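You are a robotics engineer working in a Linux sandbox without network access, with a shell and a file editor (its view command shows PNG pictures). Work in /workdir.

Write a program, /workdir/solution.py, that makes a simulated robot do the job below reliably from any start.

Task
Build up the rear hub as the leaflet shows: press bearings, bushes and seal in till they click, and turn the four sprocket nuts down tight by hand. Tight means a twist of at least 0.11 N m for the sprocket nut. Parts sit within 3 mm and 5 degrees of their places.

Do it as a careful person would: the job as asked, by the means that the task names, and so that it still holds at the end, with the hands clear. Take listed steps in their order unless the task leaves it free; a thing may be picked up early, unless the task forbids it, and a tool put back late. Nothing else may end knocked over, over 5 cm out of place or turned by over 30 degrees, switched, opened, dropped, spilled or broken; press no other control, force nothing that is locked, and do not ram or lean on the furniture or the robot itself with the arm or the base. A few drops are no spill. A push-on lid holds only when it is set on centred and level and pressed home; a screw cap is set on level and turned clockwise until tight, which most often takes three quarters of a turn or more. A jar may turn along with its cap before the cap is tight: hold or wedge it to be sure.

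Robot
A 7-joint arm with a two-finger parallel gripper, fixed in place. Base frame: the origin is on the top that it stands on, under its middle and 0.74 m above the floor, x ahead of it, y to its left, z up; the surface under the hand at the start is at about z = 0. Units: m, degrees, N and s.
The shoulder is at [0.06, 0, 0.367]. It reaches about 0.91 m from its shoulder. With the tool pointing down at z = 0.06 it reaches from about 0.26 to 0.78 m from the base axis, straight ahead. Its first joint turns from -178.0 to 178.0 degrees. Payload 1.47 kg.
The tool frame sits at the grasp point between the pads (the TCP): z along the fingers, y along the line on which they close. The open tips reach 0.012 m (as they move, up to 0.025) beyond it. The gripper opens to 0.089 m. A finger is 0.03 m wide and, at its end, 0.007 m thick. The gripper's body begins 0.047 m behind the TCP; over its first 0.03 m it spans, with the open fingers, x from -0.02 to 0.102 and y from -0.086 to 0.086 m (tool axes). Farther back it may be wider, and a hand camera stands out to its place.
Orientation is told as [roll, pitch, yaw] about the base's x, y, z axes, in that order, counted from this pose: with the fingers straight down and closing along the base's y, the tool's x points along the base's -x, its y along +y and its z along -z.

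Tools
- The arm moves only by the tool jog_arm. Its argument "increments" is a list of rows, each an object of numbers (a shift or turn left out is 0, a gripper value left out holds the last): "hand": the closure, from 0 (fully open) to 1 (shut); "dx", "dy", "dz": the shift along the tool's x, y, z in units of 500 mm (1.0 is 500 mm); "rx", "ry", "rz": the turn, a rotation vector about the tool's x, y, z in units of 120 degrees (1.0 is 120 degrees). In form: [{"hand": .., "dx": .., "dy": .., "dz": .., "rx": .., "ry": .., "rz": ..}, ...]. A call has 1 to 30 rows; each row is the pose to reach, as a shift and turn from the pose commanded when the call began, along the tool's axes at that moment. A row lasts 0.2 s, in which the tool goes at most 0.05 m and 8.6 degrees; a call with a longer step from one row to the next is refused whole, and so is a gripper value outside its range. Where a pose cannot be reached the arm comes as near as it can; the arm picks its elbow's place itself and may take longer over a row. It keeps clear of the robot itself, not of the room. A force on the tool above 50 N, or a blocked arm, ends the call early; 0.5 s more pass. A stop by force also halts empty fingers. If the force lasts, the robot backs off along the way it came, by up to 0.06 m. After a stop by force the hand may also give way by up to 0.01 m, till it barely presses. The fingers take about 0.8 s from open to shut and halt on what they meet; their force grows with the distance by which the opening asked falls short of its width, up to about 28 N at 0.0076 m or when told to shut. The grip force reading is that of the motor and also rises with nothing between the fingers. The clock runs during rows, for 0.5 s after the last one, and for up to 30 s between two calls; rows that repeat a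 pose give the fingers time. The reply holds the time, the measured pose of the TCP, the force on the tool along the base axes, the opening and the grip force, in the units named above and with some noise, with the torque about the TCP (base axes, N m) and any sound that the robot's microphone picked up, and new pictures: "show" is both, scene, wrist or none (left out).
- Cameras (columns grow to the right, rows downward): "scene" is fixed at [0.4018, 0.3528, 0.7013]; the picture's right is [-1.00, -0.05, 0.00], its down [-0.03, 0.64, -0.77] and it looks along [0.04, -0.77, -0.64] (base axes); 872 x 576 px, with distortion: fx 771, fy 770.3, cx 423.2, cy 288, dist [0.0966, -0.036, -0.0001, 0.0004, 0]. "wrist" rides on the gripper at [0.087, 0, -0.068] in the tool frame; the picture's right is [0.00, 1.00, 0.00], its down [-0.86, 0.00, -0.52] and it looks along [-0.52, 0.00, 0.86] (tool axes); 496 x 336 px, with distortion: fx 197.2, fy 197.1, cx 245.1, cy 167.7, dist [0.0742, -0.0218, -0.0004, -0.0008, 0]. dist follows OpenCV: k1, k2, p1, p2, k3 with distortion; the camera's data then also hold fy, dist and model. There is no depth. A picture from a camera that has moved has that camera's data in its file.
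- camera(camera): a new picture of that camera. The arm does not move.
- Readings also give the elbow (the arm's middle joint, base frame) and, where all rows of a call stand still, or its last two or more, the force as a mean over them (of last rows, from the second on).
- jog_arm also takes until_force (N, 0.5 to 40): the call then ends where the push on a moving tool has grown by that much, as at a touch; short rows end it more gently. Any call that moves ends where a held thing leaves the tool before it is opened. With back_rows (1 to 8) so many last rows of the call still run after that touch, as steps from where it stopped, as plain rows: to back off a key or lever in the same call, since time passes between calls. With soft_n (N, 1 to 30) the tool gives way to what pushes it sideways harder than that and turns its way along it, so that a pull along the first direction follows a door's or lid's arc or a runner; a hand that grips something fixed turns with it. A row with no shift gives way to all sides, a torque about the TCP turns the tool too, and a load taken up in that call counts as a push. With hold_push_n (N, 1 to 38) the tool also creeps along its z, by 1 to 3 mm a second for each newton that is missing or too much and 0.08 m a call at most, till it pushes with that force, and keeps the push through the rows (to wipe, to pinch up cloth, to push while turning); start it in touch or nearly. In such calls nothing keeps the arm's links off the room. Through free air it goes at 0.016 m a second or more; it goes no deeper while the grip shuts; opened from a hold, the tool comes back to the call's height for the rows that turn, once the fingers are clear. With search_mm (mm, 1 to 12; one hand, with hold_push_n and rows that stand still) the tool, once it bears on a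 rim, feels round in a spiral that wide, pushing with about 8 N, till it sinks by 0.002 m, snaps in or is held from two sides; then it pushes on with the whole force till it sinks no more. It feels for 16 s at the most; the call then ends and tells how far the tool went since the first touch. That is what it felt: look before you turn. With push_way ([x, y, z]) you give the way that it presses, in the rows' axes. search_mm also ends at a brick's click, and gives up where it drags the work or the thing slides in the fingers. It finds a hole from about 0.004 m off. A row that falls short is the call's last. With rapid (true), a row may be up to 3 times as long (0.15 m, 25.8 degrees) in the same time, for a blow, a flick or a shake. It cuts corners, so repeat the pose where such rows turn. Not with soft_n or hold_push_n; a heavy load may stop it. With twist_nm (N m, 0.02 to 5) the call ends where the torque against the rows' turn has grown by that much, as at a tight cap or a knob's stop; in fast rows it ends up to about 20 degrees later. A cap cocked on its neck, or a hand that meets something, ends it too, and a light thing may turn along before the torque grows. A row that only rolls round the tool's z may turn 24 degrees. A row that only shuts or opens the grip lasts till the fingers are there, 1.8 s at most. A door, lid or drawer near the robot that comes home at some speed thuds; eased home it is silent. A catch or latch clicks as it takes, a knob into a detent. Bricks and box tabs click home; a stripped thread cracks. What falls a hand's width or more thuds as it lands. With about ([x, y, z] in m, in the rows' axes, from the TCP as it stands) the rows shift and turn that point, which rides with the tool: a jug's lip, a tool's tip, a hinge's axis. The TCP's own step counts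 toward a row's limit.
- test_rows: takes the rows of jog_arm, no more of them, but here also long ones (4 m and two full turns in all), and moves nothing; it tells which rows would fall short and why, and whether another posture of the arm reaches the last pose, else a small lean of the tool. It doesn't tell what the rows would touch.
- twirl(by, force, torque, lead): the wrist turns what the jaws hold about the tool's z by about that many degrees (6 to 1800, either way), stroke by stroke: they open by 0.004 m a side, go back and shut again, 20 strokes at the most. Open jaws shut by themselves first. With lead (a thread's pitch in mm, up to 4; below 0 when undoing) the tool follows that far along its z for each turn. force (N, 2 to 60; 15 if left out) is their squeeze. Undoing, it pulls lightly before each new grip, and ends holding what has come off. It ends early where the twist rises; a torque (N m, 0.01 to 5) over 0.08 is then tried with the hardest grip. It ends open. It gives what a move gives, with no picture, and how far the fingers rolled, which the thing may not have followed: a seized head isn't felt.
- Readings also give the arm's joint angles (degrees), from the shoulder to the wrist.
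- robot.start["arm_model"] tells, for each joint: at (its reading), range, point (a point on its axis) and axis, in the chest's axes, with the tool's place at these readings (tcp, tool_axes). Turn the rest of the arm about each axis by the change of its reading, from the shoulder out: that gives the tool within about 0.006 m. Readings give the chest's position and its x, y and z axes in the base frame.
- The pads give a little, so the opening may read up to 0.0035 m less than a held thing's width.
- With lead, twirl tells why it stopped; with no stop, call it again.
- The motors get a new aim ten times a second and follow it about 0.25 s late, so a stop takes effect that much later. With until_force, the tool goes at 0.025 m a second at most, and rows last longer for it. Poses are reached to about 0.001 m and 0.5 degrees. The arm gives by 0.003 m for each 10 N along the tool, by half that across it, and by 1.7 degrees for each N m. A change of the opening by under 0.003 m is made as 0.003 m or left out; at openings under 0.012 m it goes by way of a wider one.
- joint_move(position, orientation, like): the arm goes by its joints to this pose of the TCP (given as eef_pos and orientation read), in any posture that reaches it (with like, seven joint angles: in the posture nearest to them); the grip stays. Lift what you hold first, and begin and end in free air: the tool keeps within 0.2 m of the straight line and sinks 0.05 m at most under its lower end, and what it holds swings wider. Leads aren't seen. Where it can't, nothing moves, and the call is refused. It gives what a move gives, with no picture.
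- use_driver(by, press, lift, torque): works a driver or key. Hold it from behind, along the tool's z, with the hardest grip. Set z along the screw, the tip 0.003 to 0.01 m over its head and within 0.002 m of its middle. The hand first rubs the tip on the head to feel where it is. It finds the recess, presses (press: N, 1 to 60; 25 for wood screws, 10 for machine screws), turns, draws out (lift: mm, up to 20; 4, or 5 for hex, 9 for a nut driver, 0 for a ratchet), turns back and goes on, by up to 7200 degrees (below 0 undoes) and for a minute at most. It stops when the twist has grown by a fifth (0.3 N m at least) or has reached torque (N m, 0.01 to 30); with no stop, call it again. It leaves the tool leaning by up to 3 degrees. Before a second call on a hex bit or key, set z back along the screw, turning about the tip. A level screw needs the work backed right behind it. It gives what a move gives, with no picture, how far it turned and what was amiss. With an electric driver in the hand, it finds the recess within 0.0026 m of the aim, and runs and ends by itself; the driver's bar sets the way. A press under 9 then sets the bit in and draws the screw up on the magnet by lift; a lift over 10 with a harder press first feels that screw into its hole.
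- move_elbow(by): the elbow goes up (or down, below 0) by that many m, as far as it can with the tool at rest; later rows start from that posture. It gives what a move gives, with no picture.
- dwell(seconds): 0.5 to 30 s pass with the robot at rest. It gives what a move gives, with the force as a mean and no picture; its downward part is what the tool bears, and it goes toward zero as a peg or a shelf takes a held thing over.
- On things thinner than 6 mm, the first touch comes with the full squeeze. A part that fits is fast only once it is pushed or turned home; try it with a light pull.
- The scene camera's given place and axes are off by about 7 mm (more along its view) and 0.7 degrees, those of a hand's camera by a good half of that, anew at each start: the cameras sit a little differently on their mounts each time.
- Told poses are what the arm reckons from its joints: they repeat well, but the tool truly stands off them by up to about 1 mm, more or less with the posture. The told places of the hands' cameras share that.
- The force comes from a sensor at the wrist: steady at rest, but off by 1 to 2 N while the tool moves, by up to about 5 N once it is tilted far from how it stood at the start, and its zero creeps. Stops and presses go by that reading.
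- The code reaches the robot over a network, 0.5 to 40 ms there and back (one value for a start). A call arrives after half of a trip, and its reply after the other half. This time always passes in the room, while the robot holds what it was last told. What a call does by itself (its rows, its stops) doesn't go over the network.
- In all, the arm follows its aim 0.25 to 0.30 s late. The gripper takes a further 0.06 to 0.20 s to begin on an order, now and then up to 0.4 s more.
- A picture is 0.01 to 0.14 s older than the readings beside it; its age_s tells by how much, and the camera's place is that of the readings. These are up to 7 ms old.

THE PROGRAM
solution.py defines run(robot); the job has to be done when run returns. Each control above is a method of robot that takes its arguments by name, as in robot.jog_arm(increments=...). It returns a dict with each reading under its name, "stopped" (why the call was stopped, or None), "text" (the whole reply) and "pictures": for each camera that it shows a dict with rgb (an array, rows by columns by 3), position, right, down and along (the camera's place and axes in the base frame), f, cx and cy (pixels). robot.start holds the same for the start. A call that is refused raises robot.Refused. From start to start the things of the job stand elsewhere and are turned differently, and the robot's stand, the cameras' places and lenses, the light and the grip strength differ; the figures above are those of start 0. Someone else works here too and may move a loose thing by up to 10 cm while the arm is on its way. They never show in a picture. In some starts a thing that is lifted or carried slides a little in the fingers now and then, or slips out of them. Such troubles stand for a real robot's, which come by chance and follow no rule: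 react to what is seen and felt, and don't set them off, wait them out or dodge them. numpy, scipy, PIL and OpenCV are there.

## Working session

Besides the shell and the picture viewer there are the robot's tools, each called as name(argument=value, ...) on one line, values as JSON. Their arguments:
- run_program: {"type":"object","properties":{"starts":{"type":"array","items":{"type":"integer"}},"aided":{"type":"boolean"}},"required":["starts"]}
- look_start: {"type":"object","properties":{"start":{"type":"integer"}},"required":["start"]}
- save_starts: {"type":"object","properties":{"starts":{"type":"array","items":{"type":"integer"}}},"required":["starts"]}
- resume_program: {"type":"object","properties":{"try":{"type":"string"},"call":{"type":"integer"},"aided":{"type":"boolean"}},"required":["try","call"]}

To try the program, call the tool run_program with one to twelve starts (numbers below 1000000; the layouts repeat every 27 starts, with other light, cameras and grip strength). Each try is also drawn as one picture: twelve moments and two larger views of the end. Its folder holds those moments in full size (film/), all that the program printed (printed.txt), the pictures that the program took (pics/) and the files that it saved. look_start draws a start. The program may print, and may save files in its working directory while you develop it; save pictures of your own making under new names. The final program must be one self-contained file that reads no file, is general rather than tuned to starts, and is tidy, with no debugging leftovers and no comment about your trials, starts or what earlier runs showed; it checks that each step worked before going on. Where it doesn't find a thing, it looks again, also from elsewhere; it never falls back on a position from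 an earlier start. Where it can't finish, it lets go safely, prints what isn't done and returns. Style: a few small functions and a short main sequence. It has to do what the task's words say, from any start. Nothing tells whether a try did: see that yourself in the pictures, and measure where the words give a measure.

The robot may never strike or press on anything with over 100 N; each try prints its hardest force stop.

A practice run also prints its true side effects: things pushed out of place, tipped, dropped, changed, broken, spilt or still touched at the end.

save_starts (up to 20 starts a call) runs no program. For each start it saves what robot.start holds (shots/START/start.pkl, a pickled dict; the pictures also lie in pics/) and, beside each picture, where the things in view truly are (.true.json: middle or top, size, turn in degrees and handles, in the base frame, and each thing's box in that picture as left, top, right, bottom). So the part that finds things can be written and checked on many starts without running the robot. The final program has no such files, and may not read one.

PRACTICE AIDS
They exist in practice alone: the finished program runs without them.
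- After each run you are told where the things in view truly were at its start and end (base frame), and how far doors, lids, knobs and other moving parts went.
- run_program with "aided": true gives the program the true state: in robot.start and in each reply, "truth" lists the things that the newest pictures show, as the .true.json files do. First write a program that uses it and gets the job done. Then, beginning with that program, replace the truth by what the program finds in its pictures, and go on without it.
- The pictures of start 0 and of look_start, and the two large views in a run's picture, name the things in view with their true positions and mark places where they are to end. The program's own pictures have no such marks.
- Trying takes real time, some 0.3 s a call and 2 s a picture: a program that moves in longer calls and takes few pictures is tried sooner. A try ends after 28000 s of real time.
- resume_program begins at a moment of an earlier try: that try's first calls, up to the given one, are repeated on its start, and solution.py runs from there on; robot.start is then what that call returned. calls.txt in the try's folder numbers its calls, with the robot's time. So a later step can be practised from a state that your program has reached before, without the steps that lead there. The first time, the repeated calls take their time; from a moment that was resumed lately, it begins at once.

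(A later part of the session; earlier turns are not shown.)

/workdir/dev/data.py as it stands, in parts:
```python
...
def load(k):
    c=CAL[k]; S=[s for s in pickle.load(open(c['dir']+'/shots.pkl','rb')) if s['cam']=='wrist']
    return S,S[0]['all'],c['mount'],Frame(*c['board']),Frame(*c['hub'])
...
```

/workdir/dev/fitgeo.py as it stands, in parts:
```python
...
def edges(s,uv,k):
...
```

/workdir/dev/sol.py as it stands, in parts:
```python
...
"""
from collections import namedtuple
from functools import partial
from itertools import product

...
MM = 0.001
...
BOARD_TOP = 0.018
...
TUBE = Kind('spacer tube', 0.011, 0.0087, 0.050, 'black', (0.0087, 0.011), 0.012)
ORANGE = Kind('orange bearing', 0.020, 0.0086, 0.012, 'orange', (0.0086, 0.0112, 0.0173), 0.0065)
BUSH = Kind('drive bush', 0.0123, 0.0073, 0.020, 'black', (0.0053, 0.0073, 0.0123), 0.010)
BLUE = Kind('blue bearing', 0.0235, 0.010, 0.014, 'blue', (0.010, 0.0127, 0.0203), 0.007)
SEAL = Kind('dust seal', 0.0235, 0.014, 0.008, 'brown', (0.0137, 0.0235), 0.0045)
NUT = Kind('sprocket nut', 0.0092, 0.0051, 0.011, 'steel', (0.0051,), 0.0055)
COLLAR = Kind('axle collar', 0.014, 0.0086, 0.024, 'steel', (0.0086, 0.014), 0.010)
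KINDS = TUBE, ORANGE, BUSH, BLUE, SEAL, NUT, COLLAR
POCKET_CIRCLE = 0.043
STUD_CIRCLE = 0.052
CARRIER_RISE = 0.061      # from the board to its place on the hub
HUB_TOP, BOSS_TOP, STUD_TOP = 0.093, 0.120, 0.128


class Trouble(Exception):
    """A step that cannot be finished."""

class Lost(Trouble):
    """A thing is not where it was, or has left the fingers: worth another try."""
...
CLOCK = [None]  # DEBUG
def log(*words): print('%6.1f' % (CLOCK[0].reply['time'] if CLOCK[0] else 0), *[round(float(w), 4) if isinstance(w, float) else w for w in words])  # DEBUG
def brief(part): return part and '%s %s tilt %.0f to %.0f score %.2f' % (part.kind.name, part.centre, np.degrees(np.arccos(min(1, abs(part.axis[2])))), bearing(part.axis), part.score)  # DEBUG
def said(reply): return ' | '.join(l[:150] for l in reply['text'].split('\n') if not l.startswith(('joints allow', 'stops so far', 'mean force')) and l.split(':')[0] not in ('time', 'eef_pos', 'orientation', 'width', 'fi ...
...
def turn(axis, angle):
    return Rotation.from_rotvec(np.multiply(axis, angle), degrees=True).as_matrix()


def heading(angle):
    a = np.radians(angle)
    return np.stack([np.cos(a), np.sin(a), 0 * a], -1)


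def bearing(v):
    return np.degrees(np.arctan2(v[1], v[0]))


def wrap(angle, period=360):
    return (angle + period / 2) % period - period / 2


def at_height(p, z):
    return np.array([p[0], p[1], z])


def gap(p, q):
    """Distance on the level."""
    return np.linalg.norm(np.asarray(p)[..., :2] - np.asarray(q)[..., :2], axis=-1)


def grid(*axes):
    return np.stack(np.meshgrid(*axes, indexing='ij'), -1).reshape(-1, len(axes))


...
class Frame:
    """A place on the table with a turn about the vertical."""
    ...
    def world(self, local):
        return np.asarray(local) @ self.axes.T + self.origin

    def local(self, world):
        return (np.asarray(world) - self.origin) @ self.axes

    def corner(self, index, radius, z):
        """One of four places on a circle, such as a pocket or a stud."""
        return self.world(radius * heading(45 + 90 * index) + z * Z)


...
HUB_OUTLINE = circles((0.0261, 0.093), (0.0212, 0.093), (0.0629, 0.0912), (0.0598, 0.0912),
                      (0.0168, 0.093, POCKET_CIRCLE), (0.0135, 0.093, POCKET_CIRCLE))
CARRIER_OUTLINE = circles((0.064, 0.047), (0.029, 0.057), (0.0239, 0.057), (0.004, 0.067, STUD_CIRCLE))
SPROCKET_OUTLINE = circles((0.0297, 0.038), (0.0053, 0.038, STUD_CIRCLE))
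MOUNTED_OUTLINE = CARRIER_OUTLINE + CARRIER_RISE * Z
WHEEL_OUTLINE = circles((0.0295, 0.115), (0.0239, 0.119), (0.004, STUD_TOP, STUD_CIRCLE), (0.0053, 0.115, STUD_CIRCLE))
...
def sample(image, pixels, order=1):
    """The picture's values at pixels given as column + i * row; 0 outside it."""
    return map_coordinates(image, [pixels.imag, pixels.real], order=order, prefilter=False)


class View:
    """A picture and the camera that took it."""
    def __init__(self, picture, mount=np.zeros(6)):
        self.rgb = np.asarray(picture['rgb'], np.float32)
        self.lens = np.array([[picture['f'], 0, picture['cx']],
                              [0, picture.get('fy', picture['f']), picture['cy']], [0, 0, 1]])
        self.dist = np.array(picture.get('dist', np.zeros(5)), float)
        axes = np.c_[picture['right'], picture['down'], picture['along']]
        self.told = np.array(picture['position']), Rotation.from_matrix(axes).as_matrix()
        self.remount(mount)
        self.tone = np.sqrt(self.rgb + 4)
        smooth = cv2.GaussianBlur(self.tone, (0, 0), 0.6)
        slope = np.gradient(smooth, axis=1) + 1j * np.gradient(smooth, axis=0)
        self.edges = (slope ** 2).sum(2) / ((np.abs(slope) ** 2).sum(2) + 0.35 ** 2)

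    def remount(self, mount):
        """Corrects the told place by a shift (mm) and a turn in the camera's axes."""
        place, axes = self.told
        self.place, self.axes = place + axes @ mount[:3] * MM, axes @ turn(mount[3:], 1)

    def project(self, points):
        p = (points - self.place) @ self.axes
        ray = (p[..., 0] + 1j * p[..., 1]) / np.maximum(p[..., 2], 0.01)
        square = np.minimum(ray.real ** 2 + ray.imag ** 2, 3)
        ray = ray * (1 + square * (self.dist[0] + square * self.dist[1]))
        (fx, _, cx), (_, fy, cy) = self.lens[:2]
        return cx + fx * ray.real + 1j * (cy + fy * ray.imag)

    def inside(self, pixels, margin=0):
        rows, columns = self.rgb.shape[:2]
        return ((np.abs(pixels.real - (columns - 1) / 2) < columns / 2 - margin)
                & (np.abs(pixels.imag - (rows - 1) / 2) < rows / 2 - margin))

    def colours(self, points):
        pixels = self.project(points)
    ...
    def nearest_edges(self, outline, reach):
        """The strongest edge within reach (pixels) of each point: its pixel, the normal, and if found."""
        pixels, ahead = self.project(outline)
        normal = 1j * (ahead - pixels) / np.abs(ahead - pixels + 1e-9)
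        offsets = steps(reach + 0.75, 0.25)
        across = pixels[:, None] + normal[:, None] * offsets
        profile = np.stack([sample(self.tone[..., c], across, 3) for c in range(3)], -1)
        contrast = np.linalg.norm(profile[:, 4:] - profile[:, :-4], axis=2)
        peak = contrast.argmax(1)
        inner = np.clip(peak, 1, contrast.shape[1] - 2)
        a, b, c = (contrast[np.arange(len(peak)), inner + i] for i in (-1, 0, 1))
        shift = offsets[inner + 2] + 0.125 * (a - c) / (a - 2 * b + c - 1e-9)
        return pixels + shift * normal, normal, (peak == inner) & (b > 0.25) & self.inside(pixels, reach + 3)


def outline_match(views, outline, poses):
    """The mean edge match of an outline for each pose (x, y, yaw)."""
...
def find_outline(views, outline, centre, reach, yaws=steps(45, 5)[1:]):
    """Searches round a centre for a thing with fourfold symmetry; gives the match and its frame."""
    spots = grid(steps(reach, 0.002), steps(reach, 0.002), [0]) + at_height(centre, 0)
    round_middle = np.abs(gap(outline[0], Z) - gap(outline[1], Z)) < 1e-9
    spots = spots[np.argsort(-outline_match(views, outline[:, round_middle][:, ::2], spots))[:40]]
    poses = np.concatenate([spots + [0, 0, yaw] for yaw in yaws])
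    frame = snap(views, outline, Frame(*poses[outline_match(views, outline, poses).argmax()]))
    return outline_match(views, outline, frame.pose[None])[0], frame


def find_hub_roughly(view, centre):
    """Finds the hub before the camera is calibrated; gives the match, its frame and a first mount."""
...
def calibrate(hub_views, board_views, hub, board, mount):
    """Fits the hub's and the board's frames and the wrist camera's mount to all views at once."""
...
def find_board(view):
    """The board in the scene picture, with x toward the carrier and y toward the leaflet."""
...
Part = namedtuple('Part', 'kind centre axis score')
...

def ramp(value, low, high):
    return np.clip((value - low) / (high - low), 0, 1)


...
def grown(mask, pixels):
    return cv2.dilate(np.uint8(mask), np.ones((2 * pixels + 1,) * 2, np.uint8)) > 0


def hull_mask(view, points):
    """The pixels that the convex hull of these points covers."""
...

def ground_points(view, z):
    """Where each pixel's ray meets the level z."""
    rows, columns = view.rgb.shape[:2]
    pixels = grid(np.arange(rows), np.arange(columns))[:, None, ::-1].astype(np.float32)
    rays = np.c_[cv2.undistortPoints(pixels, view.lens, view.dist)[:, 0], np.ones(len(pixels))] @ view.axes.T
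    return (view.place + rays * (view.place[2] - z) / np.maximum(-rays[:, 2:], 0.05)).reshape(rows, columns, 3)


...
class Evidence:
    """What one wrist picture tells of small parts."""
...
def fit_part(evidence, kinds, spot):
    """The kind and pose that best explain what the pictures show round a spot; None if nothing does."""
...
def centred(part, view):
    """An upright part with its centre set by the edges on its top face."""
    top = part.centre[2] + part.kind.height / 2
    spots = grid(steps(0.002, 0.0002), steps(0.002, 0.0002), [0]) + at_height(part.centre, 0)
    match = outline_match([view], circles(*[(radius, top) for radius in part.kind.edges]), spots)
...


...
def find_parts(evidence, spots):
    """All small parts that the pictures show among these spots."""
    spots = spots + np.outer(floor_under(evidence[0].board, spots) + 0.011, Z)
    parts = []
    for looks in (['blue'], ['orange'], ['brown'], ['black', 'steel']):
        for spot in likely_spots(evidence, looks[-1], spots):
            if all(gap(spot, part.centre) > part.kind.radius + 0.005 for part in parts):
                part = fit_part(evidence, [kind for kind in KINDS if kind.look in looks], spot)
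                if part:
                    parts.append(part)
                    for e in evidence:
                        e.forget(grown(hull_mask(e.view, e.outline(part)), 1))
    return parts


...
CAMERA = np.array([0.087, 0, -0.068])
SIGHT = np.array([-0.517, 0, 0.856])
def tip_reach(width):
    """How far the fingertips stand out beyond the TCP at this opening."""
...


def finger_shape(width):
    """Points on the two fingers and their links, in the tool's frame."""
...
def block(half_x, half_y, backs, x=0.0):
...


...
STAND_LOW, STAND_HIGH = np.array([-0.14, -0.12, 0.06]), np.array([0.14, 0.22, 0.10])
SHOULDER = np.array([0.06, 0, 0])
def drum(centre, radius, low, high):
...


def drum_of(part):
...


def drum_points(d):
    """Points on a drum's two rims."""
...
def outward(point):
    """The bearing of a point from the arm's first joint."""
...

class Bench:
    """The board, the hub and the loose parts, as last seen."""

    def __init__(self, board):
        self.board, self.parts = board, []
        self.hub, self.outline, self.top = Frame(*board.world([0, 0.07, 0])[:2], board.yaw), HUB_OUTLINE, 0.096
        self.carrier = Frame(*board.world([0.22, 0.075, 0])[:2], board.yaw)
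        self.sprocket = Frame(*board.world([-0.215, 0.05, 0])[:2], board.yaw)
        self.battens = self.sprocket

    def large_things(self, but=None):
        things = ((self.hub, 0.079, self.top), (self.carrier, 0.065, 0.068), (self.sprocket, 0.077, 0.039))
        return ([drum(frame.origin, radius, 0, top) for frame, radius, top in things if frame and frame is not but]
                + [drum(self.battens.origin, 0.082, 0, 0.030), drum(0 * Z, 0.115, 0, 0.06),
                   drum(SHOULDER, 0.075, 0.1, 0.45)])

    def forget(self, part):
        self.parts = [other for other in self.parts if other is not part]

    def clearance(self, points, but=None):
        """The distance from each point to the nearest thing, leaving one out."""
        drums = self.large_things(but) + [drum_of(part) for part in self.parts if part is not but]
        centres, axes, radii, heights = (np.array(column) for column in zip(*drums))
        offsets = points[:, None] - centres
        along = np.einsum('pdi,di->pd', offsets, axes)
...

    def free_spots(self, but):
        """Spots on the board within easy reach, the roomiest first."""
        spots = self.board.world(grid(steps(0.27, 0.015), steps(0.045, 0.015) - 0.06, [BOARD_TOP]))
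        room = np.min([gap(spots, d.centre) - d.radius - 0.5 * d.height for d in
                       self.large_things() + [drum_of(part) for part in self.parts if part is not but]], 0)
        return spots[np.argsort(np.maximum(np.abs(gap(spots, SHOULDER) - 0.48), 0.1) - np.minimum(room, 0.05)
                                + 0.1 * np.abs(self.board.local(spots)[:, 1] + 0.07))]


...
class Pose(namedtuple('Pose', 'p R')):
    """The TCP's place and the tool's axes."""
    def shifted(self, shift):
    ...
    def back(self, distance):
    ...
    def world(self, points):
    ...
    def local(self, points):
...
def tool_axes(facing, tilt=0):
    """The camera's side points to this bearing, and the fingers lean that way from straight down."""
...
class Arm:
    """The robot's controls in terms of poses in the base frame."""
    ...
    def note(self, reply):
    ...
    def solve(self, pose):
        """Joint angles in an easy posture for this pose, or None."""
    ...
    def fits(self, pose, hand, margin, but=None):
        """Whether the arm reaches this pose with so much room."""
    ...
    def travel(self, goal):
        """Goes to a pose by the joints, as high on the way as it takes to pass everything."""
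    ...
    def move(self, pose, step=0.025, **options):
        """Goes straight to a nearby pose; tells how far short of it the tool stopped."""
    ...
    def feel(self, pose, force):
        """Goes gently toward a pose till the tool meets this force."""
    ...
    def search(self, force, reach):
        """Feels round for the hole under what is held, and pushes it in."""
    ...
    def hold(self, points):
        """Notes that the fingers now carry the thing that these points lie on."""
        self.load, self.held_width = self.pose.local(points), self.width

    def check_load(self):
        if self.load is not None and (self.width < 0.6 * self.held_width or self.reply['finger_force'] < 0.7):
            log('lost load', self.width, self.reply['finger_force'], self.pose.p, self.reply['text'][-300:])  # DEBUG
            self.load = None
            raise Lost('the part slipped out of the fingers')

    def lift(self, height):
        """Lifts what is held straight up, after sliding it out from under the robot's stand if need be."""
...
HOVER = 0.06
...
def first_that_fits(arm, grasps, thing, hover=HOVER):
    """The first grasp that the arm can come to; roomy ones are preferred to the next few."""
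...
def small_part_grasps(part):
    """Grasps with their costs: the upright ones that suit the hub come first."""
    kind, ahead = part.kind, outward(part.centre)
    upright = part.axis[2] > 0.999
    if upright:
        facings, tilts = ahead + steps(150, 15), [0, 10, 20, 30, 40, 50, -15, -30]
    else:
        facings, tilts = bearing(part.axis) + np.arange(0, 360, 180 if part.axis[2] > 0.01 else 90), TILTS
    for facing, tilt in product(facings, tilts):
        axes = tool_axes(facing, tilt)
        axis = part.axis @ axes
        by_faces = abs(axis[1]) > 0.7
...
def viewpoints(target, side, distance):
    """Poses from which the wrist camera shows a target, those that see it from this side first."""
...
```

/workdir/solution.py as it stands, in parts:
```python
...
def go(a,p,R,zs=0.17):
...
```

```bash
cd /workdir; python3 - <<'E'
p='src/20_view.py'; s=open(p).read()
s=s.replace("""        self.edges = (slope ** 2).sum(2) / ((np.abs(slope) ** 2).sum(2) + 0.35 ** 2)
""","""        self.edges = (slope ** 2).sum(2) / ((np.abs(slope) ** 2).sum(2) + 0.35 ** 2)
        self.shown = np.ones(self.edges.shape)

    def blank(self, mask):
        \"\"\"Leaves out the pixels that the hand covers.\"\"\"
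        self.edges[mask] = self.shown[mask] = 0
""")
s=s.replace("""        return pixels + shift * normal, normal, (peak == inner) & (b > 0.25) & self.inside(pixels, reach + 3)
""","""        clear = sample(self.shown, across).min(1) > 0.99
        return pixels + shift * normal, normal, (peak == inner) & (b > 0.25) & clear
""")
s=s.replace("""    def inside(self, pixels, margin=0):
        rows, columns = self.rgb.shape[:2]
        return ((np.abs(pixels.real - (columns - 1) / 2) < columns / 2 - margin)
                & (np.abs(pixels.imag - (rows - 1) / 2) < rows / 2 - margin))

""","")
s=s.replace("""    return outline_match(views, outline, frame.pose[None])[0], frame
""","""    seen = np.mean([sample(view.shown, view.project(frame.world(outline[0]))) for view in views])
    return outline_match(views, outline, frame.pose[None])[0] / max(seen, 0.5), frame
""")
open(p,'w').write(s)

p='src/30_bench.py'; s=open(p).read()
s=s.replace("""        self.hub, self.outline, self.top = Frame(*board.world([0, 0.07, 0])[:2], board.yaw), HUB_OUTLINE, 0.096
        self.carrier = Frame(*board.world([0.22, 0.075, 0])[:2], board.yaw)
        self.sprocket = Frame(*board.world([-0.215, 0.05, 0])[:2], board.yaw)
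        self.battens = self.sprocket

    def large_things(self, but=None):
        things = ((self.hub, 0.079, self.top), (self.carrier, 0.065, 0.068), (self.sprocket, 0.077, 0.039))
        return ([drum(frame.origin, radius, 0, top) for frame, radius, top in things if frame and frame is not but]
                + [drum(self.battens.origin, 0.082, 0, 0.030), drum(0 * Z, 0.115, 0, 0.06),
                   drum(SHOULDER, 0.075, 0.1, 0.45)])

    def forget(self, part):
        self.parts = [other for other in self.parts if other is not part]

    def clearance(self, points, but=None):
        \"\"\"The distance from each point to the nearest thing, leaving one out.\"\"\"
        drums = self.large_things(but) + [drum_of(part) for part in self.parts if part is not but]
        centres, axes, radii, heights = (np.array(column) for column in zip(*drums))
""","""        self.hub = Piece('hub', board, [0, 0.07], HUB_OUTLINE, [(0.079, 0.074), (0.064, 0.096)])
        self.carrier = Piece('carrier', board, [0.22, 0.075], CARRIER_OUTLINE, [(0.065, 0.048), (0.057, 0.068)])
        self.sprocket = Piece('sprocket', board, [-0.215, 0.05], SPROCKET_OUTLINE, [(0.077, 0.039)])
        self.battens = Piece('battens', board, [-0.215, 0.05], None, [(0.082, 0.030)])
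        self.pieces = [self.hub, self.carrier, self.sprocket, self.battens]

    def drums(self, but=None):
        return ([d for piece in self.pieces if piece is not but for d in piece.drums()]
                + [drum_of(part) for part in self.parts if part is not but] + [PEDESTAL, COLUMN])

    def forget(self, thing):
        self.parts = [part for part in self.parts if part is not thing]
        self.pieces = [piece for piece in self.pieces if piece is not thing]

    def clearance(self, points, but=None):
        \"\"\"The distance from each point to the nearest thing, leaving one out.\"\"\"
        centres, axes, radii, heights = (np.array(column) for column in zip(*self.drums(but)))
""")
s=s.replace("""class Bench:""","""PEDESTAL, COLUMN = drum(0 * Z, 0.115, 0, 0.06), drum(SHOULDER, 0.075, 0.1, 0.45)


class Piece:
    \"\"\"A large thing on the board: its frame, its edges, and its bulk as (radius, top) of stacked drums.\"\"\"

    def __init__(self, name, board, usual_spot, outline, bulk):
        self.name, self.outline, self.bulk = name, outline, bulk
        self.frame = Frame(*board.world([*usual_spot, 0])[:2], board.yaw)

    @property
    def top(self):
        return at_height(self.frame.origin, self.outline[0, :, 2].max())

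    def drums(self):
        return [drum(self.frame.origin, radius, BOARD_TOP, top) for radius, top in self.bulk]


class Bench:""")
s=s.replace("""    def free_spots(self, but):""","""    def free_spots(self):""")
s=s.replace("""        room = np.min([gap(spots, d.centre) - d.radius - 0.5 * d.height for d in
                       self.large_things() + [drum_of(part) for part in self.parts if part is not but]], 0)""","""        room = np.min([gap(spots, d.centre) - d.radius - 0.5 * d.height for d in self.drums()], 0)""")
open(p,'w').write(s)
E
cat > src/45_eyes.py <<'E'
# ---------------------------------------------------------------- looking

def look_alikes(kind):
    return [other for other in KINDS if other.look == kind.look or {other.look, kind.look} == {'black', 'steel'}]


class Eyes:
    """Takes pictures with the wrist camera and keeps the bench up to date."""

    def __init__(self, arm):
        self.arm, self.bench, self.mount = arm, arm.bench, np.zeros(6)

    def view(self):
        """A picture from where the hand is, less what the hand and its load cover."""
        arm = self.arm
        view = View(arm.robot.camera(camera='wrist')['pictures']['wrist'], self.mount)
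        shapes = [finger[i:i + 30] for finger in finger_shape(arm.width) for i in range(0, len(finger) - 15, 15)]
        shapes += [block(0.03, 0.045, [0.045, 0.06])] + ([] if arm.load is None else [arm.load])
        view.blank(covered(view, [arm.pose.world(shape) for shape in shapes]))
        return view

    def evidence(self, view, known=()):
        """What a picture shows beside the large things and these known parts."""
        drums = [d for piece in self.bench.pieces for d in piece.drums()] + [drum(0.02 * (X + Y), 0.135, 0, 0.06)]
        shapes = [drum_points(d) for d in drums] + [grid(*np.c_[STAND_LOW, STAND_HIGH])]
        evidence = Evidence(view, self.bench.board, covered(view, shapes) | (view.shown == 0))
        if known:
            evidence.forget(covered(view, [drum_points(drum_of(part)) for part in known], 0))
        return evidence

    def look(self, target, side=Z, distance=0.24, but=None):
        """A picture of a spot, from as near to this side as the arm can get a clear sight."""
        arm, hand = self.arm, self.arm.hand()
        for pose in viewpoints(target, side, distance):
            sight = np.linspace(pose.world(CAMERA), target, 12)[:-2]
            if self.bench.clearance(sight, but).min() > 0.005 and arm.fits(pose, hand, 0.03):
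                arm.travel(pose)
                return self.view()
        raise Lost('the camera cannot be brought to a spot')

    def scan(self, row):
        """Pictures all along the board, at this distance from its middle line."""
        targets = self.bench.board.world(grid(np.linspace(-0.3, 0.36, 6), [row], [BOARD_TOP]))
        views = []
        for target in sorted(targets, key=lambda t: gap(t, min(targets[[0, -1]], key=partial(gap, self.arm.pose.p)))):
            with suppress(Lost):
                views.append(self.look(target, Z + 0.25 * heading(outward(target)), 0.26))
        return views

    def first_sight_of_hub(self):
        hub = self.bench.hub
        for shift in (0, 0.08, -0.08):
            target = hub.top + shift * self.bench.board.axes[:, 0]
            view = self.look(target, Z + 0.6 * heading(outward(target)), 0.23, hub)
            match, frame, mount = find_hub_roughly(view, target)
            log('hub roughly', match, frame.pose, mount)  # DEBUG
            if match > 0.45:
                hub.frame, self.mount = frame, mount
                return view
        raise Trouble('the hub is not in sight')

    def get_bearings(self):
        """Calibrates the wrist camera on the hub and the board, and finds everything."""
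        bench, hub = self.bench, self.bench.hub
        hub_views = [self.first_sight_of_hub()]
        for swing in (110, -110):
            axes = tool_axes(outward(hub.top) + swing)
            self.arm.travel(Pose(hub.top - axes @ (CAMERA + 0.16 * SIGHT), axes))
            hub_views.append(self.view())
        views = self.scan(FRONT_ROW)
        frame, board, self.mount = calibrate(hub_views, views, hub.frame, bench.board, self.mount)
        log('calibrated', frame.pose, board.pose, self.mount)  # DEBUG
        bench.lay_out(board)
        bench.hub.frame = frame
        self.locate(bench.sprocket)
        self.locate(bench.carrier)
        self.take_stock(views)

    def take_stock(self, views, back_too=False):
        """Finds the loose small parts in these pictures."""
        rows = steps(0.25, 0.003) if back_too else steps(0.19, 0.003) - 0.06
        spots = self.bench.board.world(grid(steps(0.45, 0.003), rows, [0]))
        self.bench.parts = find_parts([self.evidence(view) for view in views], spots)
        for part in self.bench.parts: log('  ', brief(part))  # DEBUG

    def confirm(self, piece):
        """Whether a picture from here shows a large thing about where it was; notes its exact place."""
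        frame = piece.frame
        match, found = find_outline([self.view()], piece.outline, frame.origin, 0.01, frame.yaw + steps(6, 3))
        log('confirm', piece.name, match, (found.pose - frame.pose) * [1e3, 1e3, 1])  # DEBUG
        if match > GOOD_MATCH:
            piece.frame = found
        return match > GOOD_MATCH

    def locate(self, piece):
        """Searches for a large thing round where it was, from several sides if need be."""
        frame, ahead = piece.frame, outward(piece.top)
        for lean, way in ((0.3, 0), (0.5, 90), (0.5, -90), (0.5, 180)):
            with suppress(Lost):
                view = self.look(piece.top, Z + lean * heading(ahead + way), 0.21, piece)
                match, found = find_outline([view], piece.outline, frame.origin, 0.12, frame.yaw + steps(45, 5))
                log('locate', piece.name, match, (found.pose - frame.pose) * [1e3, 1e3, 1])  # DEBUG
                if match > GOOD_MATCH:
                    piece.frame = found
                    return
        raise Trouble(f'the {piece.name} is not in sight')

    def refit(self, part, views):
        """The part as these pictures show it, or None where they do not; notes it on the bench."""
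        self.bench.forget(part)
        evidence = [self.evidence(view, self.bench.parts) for view in views]
        seen = fit_part(evidence, look_alikes(part.kind), part.centre)
        log('refit', brief(seen), seen and (seen.centre - part.centre) * 1e3)  # DEBUG
        if seen:
            seen = centred(seen, views[-1]) if is_upright(seen) else seen
            self.bench.parts.append(seen)
        return seen

    def side_views(self, part):
        """Two close pictures from different sides, to tell how a part lies or leans."""
        views = []
        for way in (60, -60):
            with suppress(Lost):
                views.append(self.look(part.centre, Z + 0.7 * heading(outward(part.centre) + way), 0.18, part))
        return views


E
cat > src/50_skills.py <<'E'
# ---------------------------------------------------------------- handling

SEAL_GRIP = 0.040    # the seal is only lightly squeezed, so that it stays round
PRESS = 35


def effort(part):
    return abs(gap(part.centre, SHOULDER) - 0.48) + (not is_upright(part)) + 0.3 * ramp(part.score, 0.6, 0.2)


class Fitter:
    """Takes the parts to the hub."""

    def __init__(self, arm, eyes):
        self.arm, self.eyes, self.bench, self.hub = arm, eyes, arm.bench, arm.bench.hub
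        self.held = None    # the small part in the fingers, in the tool's frame

    def choose(self, kind):
        """The handiest loose part of a kind; looks over the table anew if none is known."""
        for rows in ([], [FRONT_ROW], [FRONT_ROW, BACK_ROW]):
            if rows:
                self.arm.grip(0)
                self.eyes.take_stock([view for row in rows for view in self.eyes.scan(row)], len(rows) > 1)
            parts = [part for part in self.bench.parts if part.kind == kind]
            if parts:
                return min(parts, key=effort)
        raise Trouble(f'no {kind.name} is in sight')

    def approach(self, part):
        """Brings the open hand over a part and looks again; gives the part as seen and its grasp."""
        kind, views = part.kind, []
        if not is_upright(part):
            views = self.eyes.side_views(part)
            part = self.eyes.refit(part, views)
        for _ in range(3):
            if part is None or part.kind != kind:
                break
            grasp = first_that_fits(self.arm, small_part_grasps(part), part)
            log('grasp', grasp.pose.local(part.centre), 'facing', wrap(bearing(grasp.pose.R[:, 1]) + 90 - outward(part.centre)), 'tilt', np.degrees(np.arcsin(grasp.pose.R[2, 0])), grasp.opening, grasp.set_tilt)  # DEBUG
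            self.arm.grip(grasp.opening)
            self.arm.travel(grasp.pose.back(HOVER))
            views.append(self.eyes.view())
            planned, part = part, self.eyes.refit(part, views[-1:])
            if part and len(views) > 1 and gap(part.centre, planned.centre) < 0.008:
                part = self.eyes.refit(part, views)
            if part and part.kind == kind and is_alike(part, planned):
                return part, grasp._replace(pose=grasp.pose.shifted(part.centre - planned.centre))
        raise Lost(f'the {kind.name} is not where it was')

    def close_on(self, grasp, name, squeeze=0.0):
        """Goes in from the hover and shuts the fingers; checks that they hold the right width."""
        arm = self.arm
        short = arm.feel(grasp.pose, 5)
        if short < 0.003:
            arm.grip(squeeze)
        log('closed', name, 'short', short, 'w', arm.width, arm.reply['finger_force'], arm.reply['force'])  # DEBUG
        if short >= 0.003 or not -0.007 < arm.width - grasp.width < 0.003 or arm.reply['finger_force'] < 2:
            arm.grip(grasp.opening)
            arm.move(grasp.pose.back(HOVER))
            raise Lost(f'the fingers missed the {name}')

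    def fetch(self, kind):
        """Picks up a part of a kind, upright and held so that it can go straight in."""
        for _ in range(5):
            part, grasp = self.approach(self.choose(kind))
            self.close_on(grasp, kind.name, SEAL_GRIP if kind is SEAL else 0)
            self.bench.forget(part)
            self.held = part._replace(centre=self.arm.pose.local(part.centre), axis=part.axis @ self.arm.pose.R)
            self.arm.hold(drum_points(drum_of(part)))
            self.arm.lift(0.04)
            if grasp.set_tilt is None:
                return
            self.stand_down(grasp.set_tilt)
        raise Lost(f'the {kind.name} will not stand upright')

    def stand_down(self, tilt):
        """Stands the held part on a free spot of the board, with the tool at this tilt."""
        arm, held, opening = self.arm, self.held, max(self.arm.width, 2 * self.held.kind.radius) + 0.01
        hand = np.concatenate([*finger_shape(arm.width), *finger_shape(opening)])
        for spot, swing in product(self.bench.free_spots()[:40], (0, 45, -45, 90, -90)):
            axes = tool_axes(outward(spot) + swing, tilt)
            lowest = (np.r_[arm.load, hand] @ axes[2]).min()
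            pose = Pose(at_height(spot - axes @ held.centre, BOARD_TOP - lowest), axes)
            if arm.fits(pose.shifted(0.01 * Z), hand, 0.009) and arm.solve(pose.back(0.04)) is not None:
                break
        else:
            raise Trouble('there is no free spot on the board')
        arm.travel(pose.shifted(0.025 * Z))
        short = arm.feel(pose.shifted(-0.008 * Z), 3)
        log('stood down', spot, 'short', short - 0.008, 'w', arm.width)  # DEBUG
        arm.grip(opening)
        arm.move(arm.pose.back(0.04), step=0.012)
        self.bench.parts.append(Part(held.kind, spot + held.kind.height / 2 * Z, Z, 1))

    def over(self, place, height):
        """The upright pose that puts the fingertips at this height over a place on the hub."""
        p = self.hub.frame.world(place)
        return Pose(at_height(p, height + tip_reach(self.arm.width)), tool_axes(outward(self.hub.top)))

    def hover(self, place):
        """Goes over a place on the hub and makes sure of where the hub stands."""
        for _ in range(3):
            hang = 0 if self.arm.load is None else self.arm.load[:, 2].max() - tip_reach(self.arm.width)
            self.arm.travel(self.over(place, self.hub.bulk[-1][1] + max(hang + 0.015, 0.035)))
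            if self.eyes.confirm(self.hub):
                return
            self.eyes.locate(self.hub)
        raise Lost('the hub is not where it was')

    def insert(self, kind, place, rim, depth):
        """Lowers a part into the hole at a place on the hub, so deep under its rim, and lets go."""
        arm, hang = self.arm, kind.height - kind.hold
        self.fetch(kind)
        self.hover(place)
        arm.move(self.over(place, rim + hang + 0.004))
        goal = self.over(place, rim + hang - depth)
        short = arm.feel(goal.shifted(-MM * Z), 4)
        log('lowered', kind.name, 'tips', arm.tips, 'short', short, said(arm.reply))  # DEBUG
        if arm.pose.p[2] > goal.p[2] + 0.0015:
            arm.search(4 if kind is NUT else 8, 0.004)
            log('searched', arm.tips, said(arm.reply))  # DEBUG
        if arm.pose.p[2] > goal.p[2] + min(0.003, depth / 2):
            arm.lift(0.03)
            raise Lost(f'the {kind.name} does not go in')
        arm.grip(max(arm.width, 2 * kind.radius) + 0.008)

    def rise(self):
        """Takes the empty fingers straight up, clear of the hub."""
        self.arm.move(self.arm.pose.shifted(max(self.hub.bulk[-1][1] + 0.012 - self.arm.tips, 0) * Z))

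    def touch(self, place, height, force, width=0.0):
        """Pushes down with the fingertips on a place of the hub; gives the height at which they bear."""
        arm = self.arm
        self.rise()
        arm.grip(width)
        arm.move(self.over(place, arm.tips))
        arm.move(self.over(place, height - 0.022), step=0.003, until_force=force)
        level = arm.tips
        log('touch', force, 'tips', level, 'off', (level - height) * 1e3, said(arm.reply))  # DEBUG
        self.rise()
        return level

    def press_in(self, kind, place, rim, top):
        """Sets a part into its hole and presses it home, till it clicks or its top is at this height."""
        self.insert(kind, place, rim, kind.height - kind.hold - MM)
        self.rise()
        for force in (PRESS, 40, 40):
            if self.touch(place, top, force, 0.02 if kind is SEAL else 0) < top + 0.002:
                return
        raise Trouble(f'the {kind.name} does not go home')

    def take_piece(self, piece, grasps):
        """Picks up the carrier or the sprocket; gives the hand's pose in the piece's frame."""
        arm = self.arm
        arm.grip(0.06)
        self.hover(0 * Z)
        for _ in range(4):
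            grasp, before = first_that_fits(arm, grasps(piece.frame), piece, 0.05), piece.frame
            arm.grip(grasp.opening)
            arm.travel(grasp.pose.back(0.05))
            if not self.eyes.confirm(piece):
                self.eyes.locate(piece)
            elif gap(piece.frame.origin, before.origin) < 0.003:
                break
        else:
            raise Lost(f'the {piece.name} is not where it was')
        self.close_on(grasp._replace(pose=piece.frame.carry(before.relate(grasp.pose))), piece.name)
        self.held = None
        self.bench.forget(piece)
        arm.hold(np.concatenate([drum_points(d) for d in piece.drums()]) + 0.006 * Z)
        grip = piece.frame.relate(arm.pose)
        arm.lift(0.04)
        return grip

    def mount(self, piece, grasps, rise, clear):
        """Lowers the carrier or the sprocket by so much from clear above the hub to this rise over its old height."""
        arm, grip = self.arm, self.take_piece(piece, grasps)
        x, y, yaw = self.hub.frame.pose
        poses = [Frame(x, y, yaw + quarter).carry(grip).shifted(rise * Z) for quarter in range(0, 360, 90)]
        poses = [pose for pose in poses if arm.solve(pose) is not None and arm.solve(pose.shifted(clear * Z)) is not None]
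        seat = min(poses, key=lambda pose: np.abs(arm.solve(pose)[[2, 4, 6]]).sum())
        arm.travel(seat.shifted(clear * Z))
        arm.feel(seat.shifted(-0.005 * Z), 12)
        log('mounted', piece.name, (arm.pose.p - seat.p) * 1e3, said(arm.reply))  # DEBUG
        for twist in (0, 1.5, -1.5):
            if arm.pose.p[2] > seat.p[2] + 0.002:
                arm.move(Pose(at_height(seat.p, arm.pose.p[2] + 0.002), turn(Z, twist) @ seat.R))
                arm.search(10, 0.004)
                log('searched', (arm.pose.p - seat.p) * 1e3, said(arm.reply))  # DEBUG
        if arm.pose.p[2] > seat.p[2] + 0.003:
            raise Trouble(f'the {piece.name} does not go on')
        arm.grip(arm.width + 0.009)

    def fit_tube(self):
        self.insert(TUBE, 0 * Z, HUB_TOP, TUBE.height - TUBE.hold - MM)
        self.rise()

    def fit_carrier(self):
        self.mount(self.bench.carrier, carrier_grasps, CARRIER_RISE, 0.04)
        self.hub.outline, self.hub.bulk = MOUNTED_OUTLINE, self.hub.bulk + [(0.065, 0.11), (0.057, 0.129)]
        self.rise()

    def fit_sprocket(self):
        self.mount(self.bench.sprocket, sprocket_grasps, BOSS_TOP + 0.0005 - 0.0325, 0.03)
        self.hub.outline, self.hub.bulk = WHEEL_OUTLINE, self.hub.bulk[:2] + [(0.077, 0.116), (0.062, 0.129)]
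        for side in (0, 180):
            if self.touch(0.054 * heading(side), SPROCKET_TOP, 10) > SPROCKET_TOP + 0.002:
                raise Trouble('the sprocket does not lie flat')

    def fit_nut(self, place):
        arm = self.arm
        self.insert(NUT, place, STUD_TOP, 0.004)
        if QUICK: return self.rise()  # DEBUG
        for by, lead in [(1440, 1.5)] + [(720, 0.3)] * 4:
            arm.note(arm.robot.twirl(by=by, torque=0.18, lead=lead))
            log('twirl', arm.tips, arm.joints, said(arm.reply))  # DEBUG
            if arm.reply['stopped']:
                break
        self.touch(place, STUD_TOP, 5)

    def fit_collar(self):
        self.insert(COLLAR, 0 * Z, BOSS_TOP, 0.008)
        self.hub.bulk = self.hub.bulk + [(0.015, 0.137)]
        self.touch(0 * Z, COLLAR_TOP, 15)

    def recover(self):
        """After a mishap: stands down what is still held and forgets where the loose parts were."""
        if self.arm.load is not None and self.held:
            self.stand_down(0)
        else:
            self.bench.parts = []

    def steps(self):
        pockets, studs = ([radius * heading(45 + 90 * i) for i in range(4)] for radius in (POCKET_CIRCLE, STUD_CIRCLE))
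        return [('spacer tube', self.fit_tube),
                ('orange bearing', partial(self.press_in, ORANGE, 0 * Z, HUB_TOP, HUB_TOP)),
                *[('drive bush', partial(self.press_in, BUSH, place, HUB_TOP, BUSH_TOP)) for place in pockets],
                ('carrier', self.fit_carrier),
                ('blue bearing', partial(self.press_in, BLUE, 0 * Z, BOSS_TOP, BLUE_TOP)),
                ('dust seal', partial(self.press_in, SEAL, 0 * Z, BOSS_TOP, BOSS_TOP)),
                ('sprocket', self.fit_sprocket),
                *[('sprocket nut', partial(self.fit_nut, place)) for place in studs],
                ('axle collar', self.fit_collar)]


E
cat > src/60_main.py <<'E'
# ---------------------------------------------------------------- the job

def see_board(robot):
    """The board's frame from the scene camera; the arm draws back if it is in the way."""
    picture = robot.start['pictures']['scene']
    for _ in range(3):
        board = find_board(View(picture))
        if board:
            return board
        picture = robot.jog_arm(increments=[{'dz': -0.05}, {'dz': -0.1}], show='scene')['pictures']['scene']
    raise Trouble('the board is not in sight')


def persist(step, fitter):
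    """Runs a step, anew after each mishap."""
    for _ in range(7):
        try:
            return step()
        except Lost as mishap:
            print('Again:', mishap)
            fitter.recover()
    raise Trouble('too many mishaps')


def run(robot):
    robot = Counted(robot)  # DEBUG
    arm = Arm(robot, Bench(see_board(robot)))
    CLOCK[0] = arm  # DEBUG
    eyes = Eyes(arm)
    if not resumed(eyes):  # DEBUG
        arm.grip(0)
        eyes.get_bearings()
    fitter = Fitter(arm, eyes)
    if TRIAL: return TRIAL(fitter)  # DEBUG
    todo = fitter.steps()
    del todo[:FIRST]  # DEBUG
    try:
        while todo:
            checkpoint(eyes, 15 - len(todo), todo[0][0])  # DEBUG
            persist(todo[0][1], fitter)
            del todo[0]
    except Trouble as trouble:
        print(f'Stopped: {trouble}. Not done:', ', '.join(name for name, _ in todo))
    arm.move(arm.pose.shifted(0.05 * Z))
E
python3 - <<'E'
p='/workdir/src/00_head.py'; s=open(p).read()
s=s.replace("from collections import namedtuple\n","from collections import namedtuple\nfrom contextlib import suppress\n")
s=s.replace("""HUB_TOP, BOSS_TOP, STUD_TOP = 0.093, 0.120, 0.128
""","""HUB_TOP, BOSS_TOP, STUD_TOP = 0.093, 0.120, 0.128
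BUSH_TOP, BLUE_TOP, SPROCKET_TOP, COLLAR_TOP = 0.095, 0.112, 0.115, 0.136
FRONT_ROW, BACK_ROW = -0.13, 0.06
GOOD_MATCH = 0.45
""")
open(p,'w').write(s)
p='/workdir/src/05_debug.py'; s=open(p).read()
s+='''import pickle  # DEBUG
QUICK, FIRST, RESUME, TRIAL = False, 0, None, None  # DEBUG
class Counted:  # DEBUG
    def __init__(s, r): s.r, s.n, s.start, s.Refused = r, 0, r.start, r.Refused  # DEBUG
    def __getattr__(s, name): s.n += 1; return getattr(s.r, name)  # DEBUG
def checkpoint(eyes, index, name): log('==', index, name, 'call', eyes.arm.robot.n); pickle.dump((eyes.mount, eyes.bench.board.pose, [(p.name, p.frame.pose, p.outline, p.bulk) for p in eyes.bench.pieces], [(KINDS.index(p.kind), *p[1:]) for p in eyes.bench.parts]), open('state%d.pkl' % index, 'wb'))  # DEBUG
def resumed(eyes):  # DEBUG
    if not RESUME: return False  # DEBUG
    b = eyes.bench; eyes.mount, board, pieces, parts = pickle.load(open('/workdir/runs/%s/state%d.pkl' % (RESUME, FIRST), 'rb')); b.lay_out(Frame(*board)); b.pieces = []  # DEBUG
    for name, pose, outline, bulk in pieces: p = getattr(b, name); p.frame, p.outline, p.bulk = Frame(*pose), outline, bulk; b.pieces.append(p)  # DEBUG
    b.parts = [Part(KINDS[p[0]], *p[1:]) for p in parts]; return True  # DEBUG
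'''
open(p,'w').write(s)
p='/workdir/src/30_bench.py'; s=open(p).read()
s=s.replace("""    def __init__(self, board):
        self.board, self.parts = board, []
""","""    def __init__(self, board):
        self.lay_out(board)

    def lay_out(self, board):
        \"\"\"Takes the large things to be at their usual spots on this board, until they are seen.\"\"\"
        self.board, self.parts = board, []
""")
open(p,'w').write(s)
p='/workdir/src/10_geometry.py'; s=open(p).read()
s=s.replace("""    def corner(self, index, radius, z):
        \"\"\"One of four places on a circle, such as a pocket or a stud.\"\"\"
        return self.world(radius * heading(45 + 90 * index) + z * Z)
""","""    def relate(self, pose):
        return Pose(self.local(pose.p), self.axes.T @ pose.R)

    def carry(self, pose):
        return Pose(self.world(pose.p), self.axes @ pose.R)
""")
open(p,'w').write(s)
p='/workdir/src/25_parts.py'; s=open(p).read()
s=s.replace("""def ground_points(view, z):""","""def covered(view, shapes, margin=2):
    return grown(np.any([hull_mask(view, points) for points in shapes], 0), margin)


def ground_points(view, z):""")
s=s.replace("""def ramp(value, low, high):""","""def is_upright(part):
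    return part.axis[2] > 0.999


def is_alike(part, other):
    return np.linalg.norm(part.centre - other.centre) < 0.004 and abs(part.axis @ other.axis) > 0.98


def ramp(value, low, high):""")
s=s.replace("e.forget(grown(hull_mask(e.view, e.outline(part)), 1))","e.forget(covered(e.view, [e.outline(part)], 1))")
open(p,'w').write(s)
p='/workdir/src/40_plan.py'; s=open(p).read()
s=s.replace("upright = part.axis[2] > 0.999","upright = is_upright(part)")
open(p,'w').write(s)
p='/workdir/src/35_arm.py'; s=open(p).read()
s=s.replace("self.load, self.held_width = self.pose.local(points), self.width","self.load, self.held_width, self.held_force = self.pose.local(points), self.width, self.reply['finger_force']")
s=s.replace("""(self.width < 0.6 * self.held_width or self.reply['finger_force'] < 0.7):""","""(self.width < 0.6 * self.held_width
                                      or self.reply['finger_force'] < 0.4 * self.held_force):""")
open(p,'w').write(s)
E
cat > dev/build.sh <<'E'
#!/bin/bash
# usage: build.sh ['extra python lines']  -> dev/sol.py (plain) and solution.py (with extras)
cat /workdir/src/[0-9]*.py > /workdir/dev/sol.py
if [ $# -gt 0 ]; then (cat /workdir/dev/sol.py; echo; echo "$1") > /workdir/solution.py; fi
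E
cp solution.py dev/old_collect.py; dev/build.sh 'QUICK=True'; python3 -m pyflakes solution.py; python3 -c "import solution"; rm -rf __pycache__
```

```text
python3.13: No module named pyflakes
```

```bash
cd /workdir; python3 - <<'E'
p='/workdir/src/05_debug.py'; s=open(p).read()
s+='''TRUTH = [[]]  # DEBUG
def true_near(point, name=''):  # DEBUG
    T = [t for t in TRUTH[0] if name in t['name']]  # DEBUG
    if not T or point is None: return ''  # DEBUG
    t = min(T, key=lambda t: np.linalg.norm(np.array(t['centre']) - point)); return '[true %s off %s tilt %s yaw %s]' % (t['name'][-6:], ((point - np.array(t['centre'])) * 1e3).round(1), t['tilt'], t['yaw'])  # DEBUG
'''
open(p,'w').write(s)
p='/workdir/src/45_eyes.py'; s=open(p).read()
s=s.replace("""        view = View(arm.robot.camera(camera='wrist')['pictures']['wrist'], self.mount)
""","""        reply = arm.robot.camera(camera='wrist')
        TRUTH[0] = reply.get('truth') or []; keep(reply['pictures']['wrist'], arm)  # DEBUG
        view = View(reply['pictures']['wrist'], self.mount)
""")
s=s.replace("""        log('refit', brief(seen), seen and (seen.centre - part.centre) * 1e3)  # DEBUG
        if seen:
            seen = centred(seen, views[-1]) if is_upright(seen) else seen
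""","""        log('refit', len(views), brief(seen), seen and (seen.centre - part.centre) * 1e3, true_near((seen or part).centre))  # DEBUG
        if seen:
            seen = centred(seen, views[-1]) if is_upright(seen) else seen
            if is_upright(seen): log('  centred', true_near(seen.centre))  # DEBUG
""")
s=s.replace("(found.pose - frame.pose) * [1e3, 1e3, 1])  # DEBUG","(found.pose - frame.pose) * [1e3, 1e3, 1], 'yaw', found.yaw, true_near(found.origin, {'hub': 'rear hub', 'carrier': 'sprocket carrier'}.get(piece.name, 'gold')))  # DEBUG")
open(p,'w').write(s)
p='/workdir/src/05_debug.py'; s=open(p).read()
s+='''SHOTS = [0]  # DEBUG
def keep(pic, arm): SHOTS[0] += 1; pickle.dump(dict(pic, p=arm.pose.p, R=arm.pose.R, width=arm.width, time=arm.reply['time'], truth=TRUTH[0], load=arm.load), open('shots.pkl', 'ab'))  # DEBUG
'''
open(p,'w').write(s)
E
dev/build.sh 'QUICK=True'
```

```text
(no output)
```

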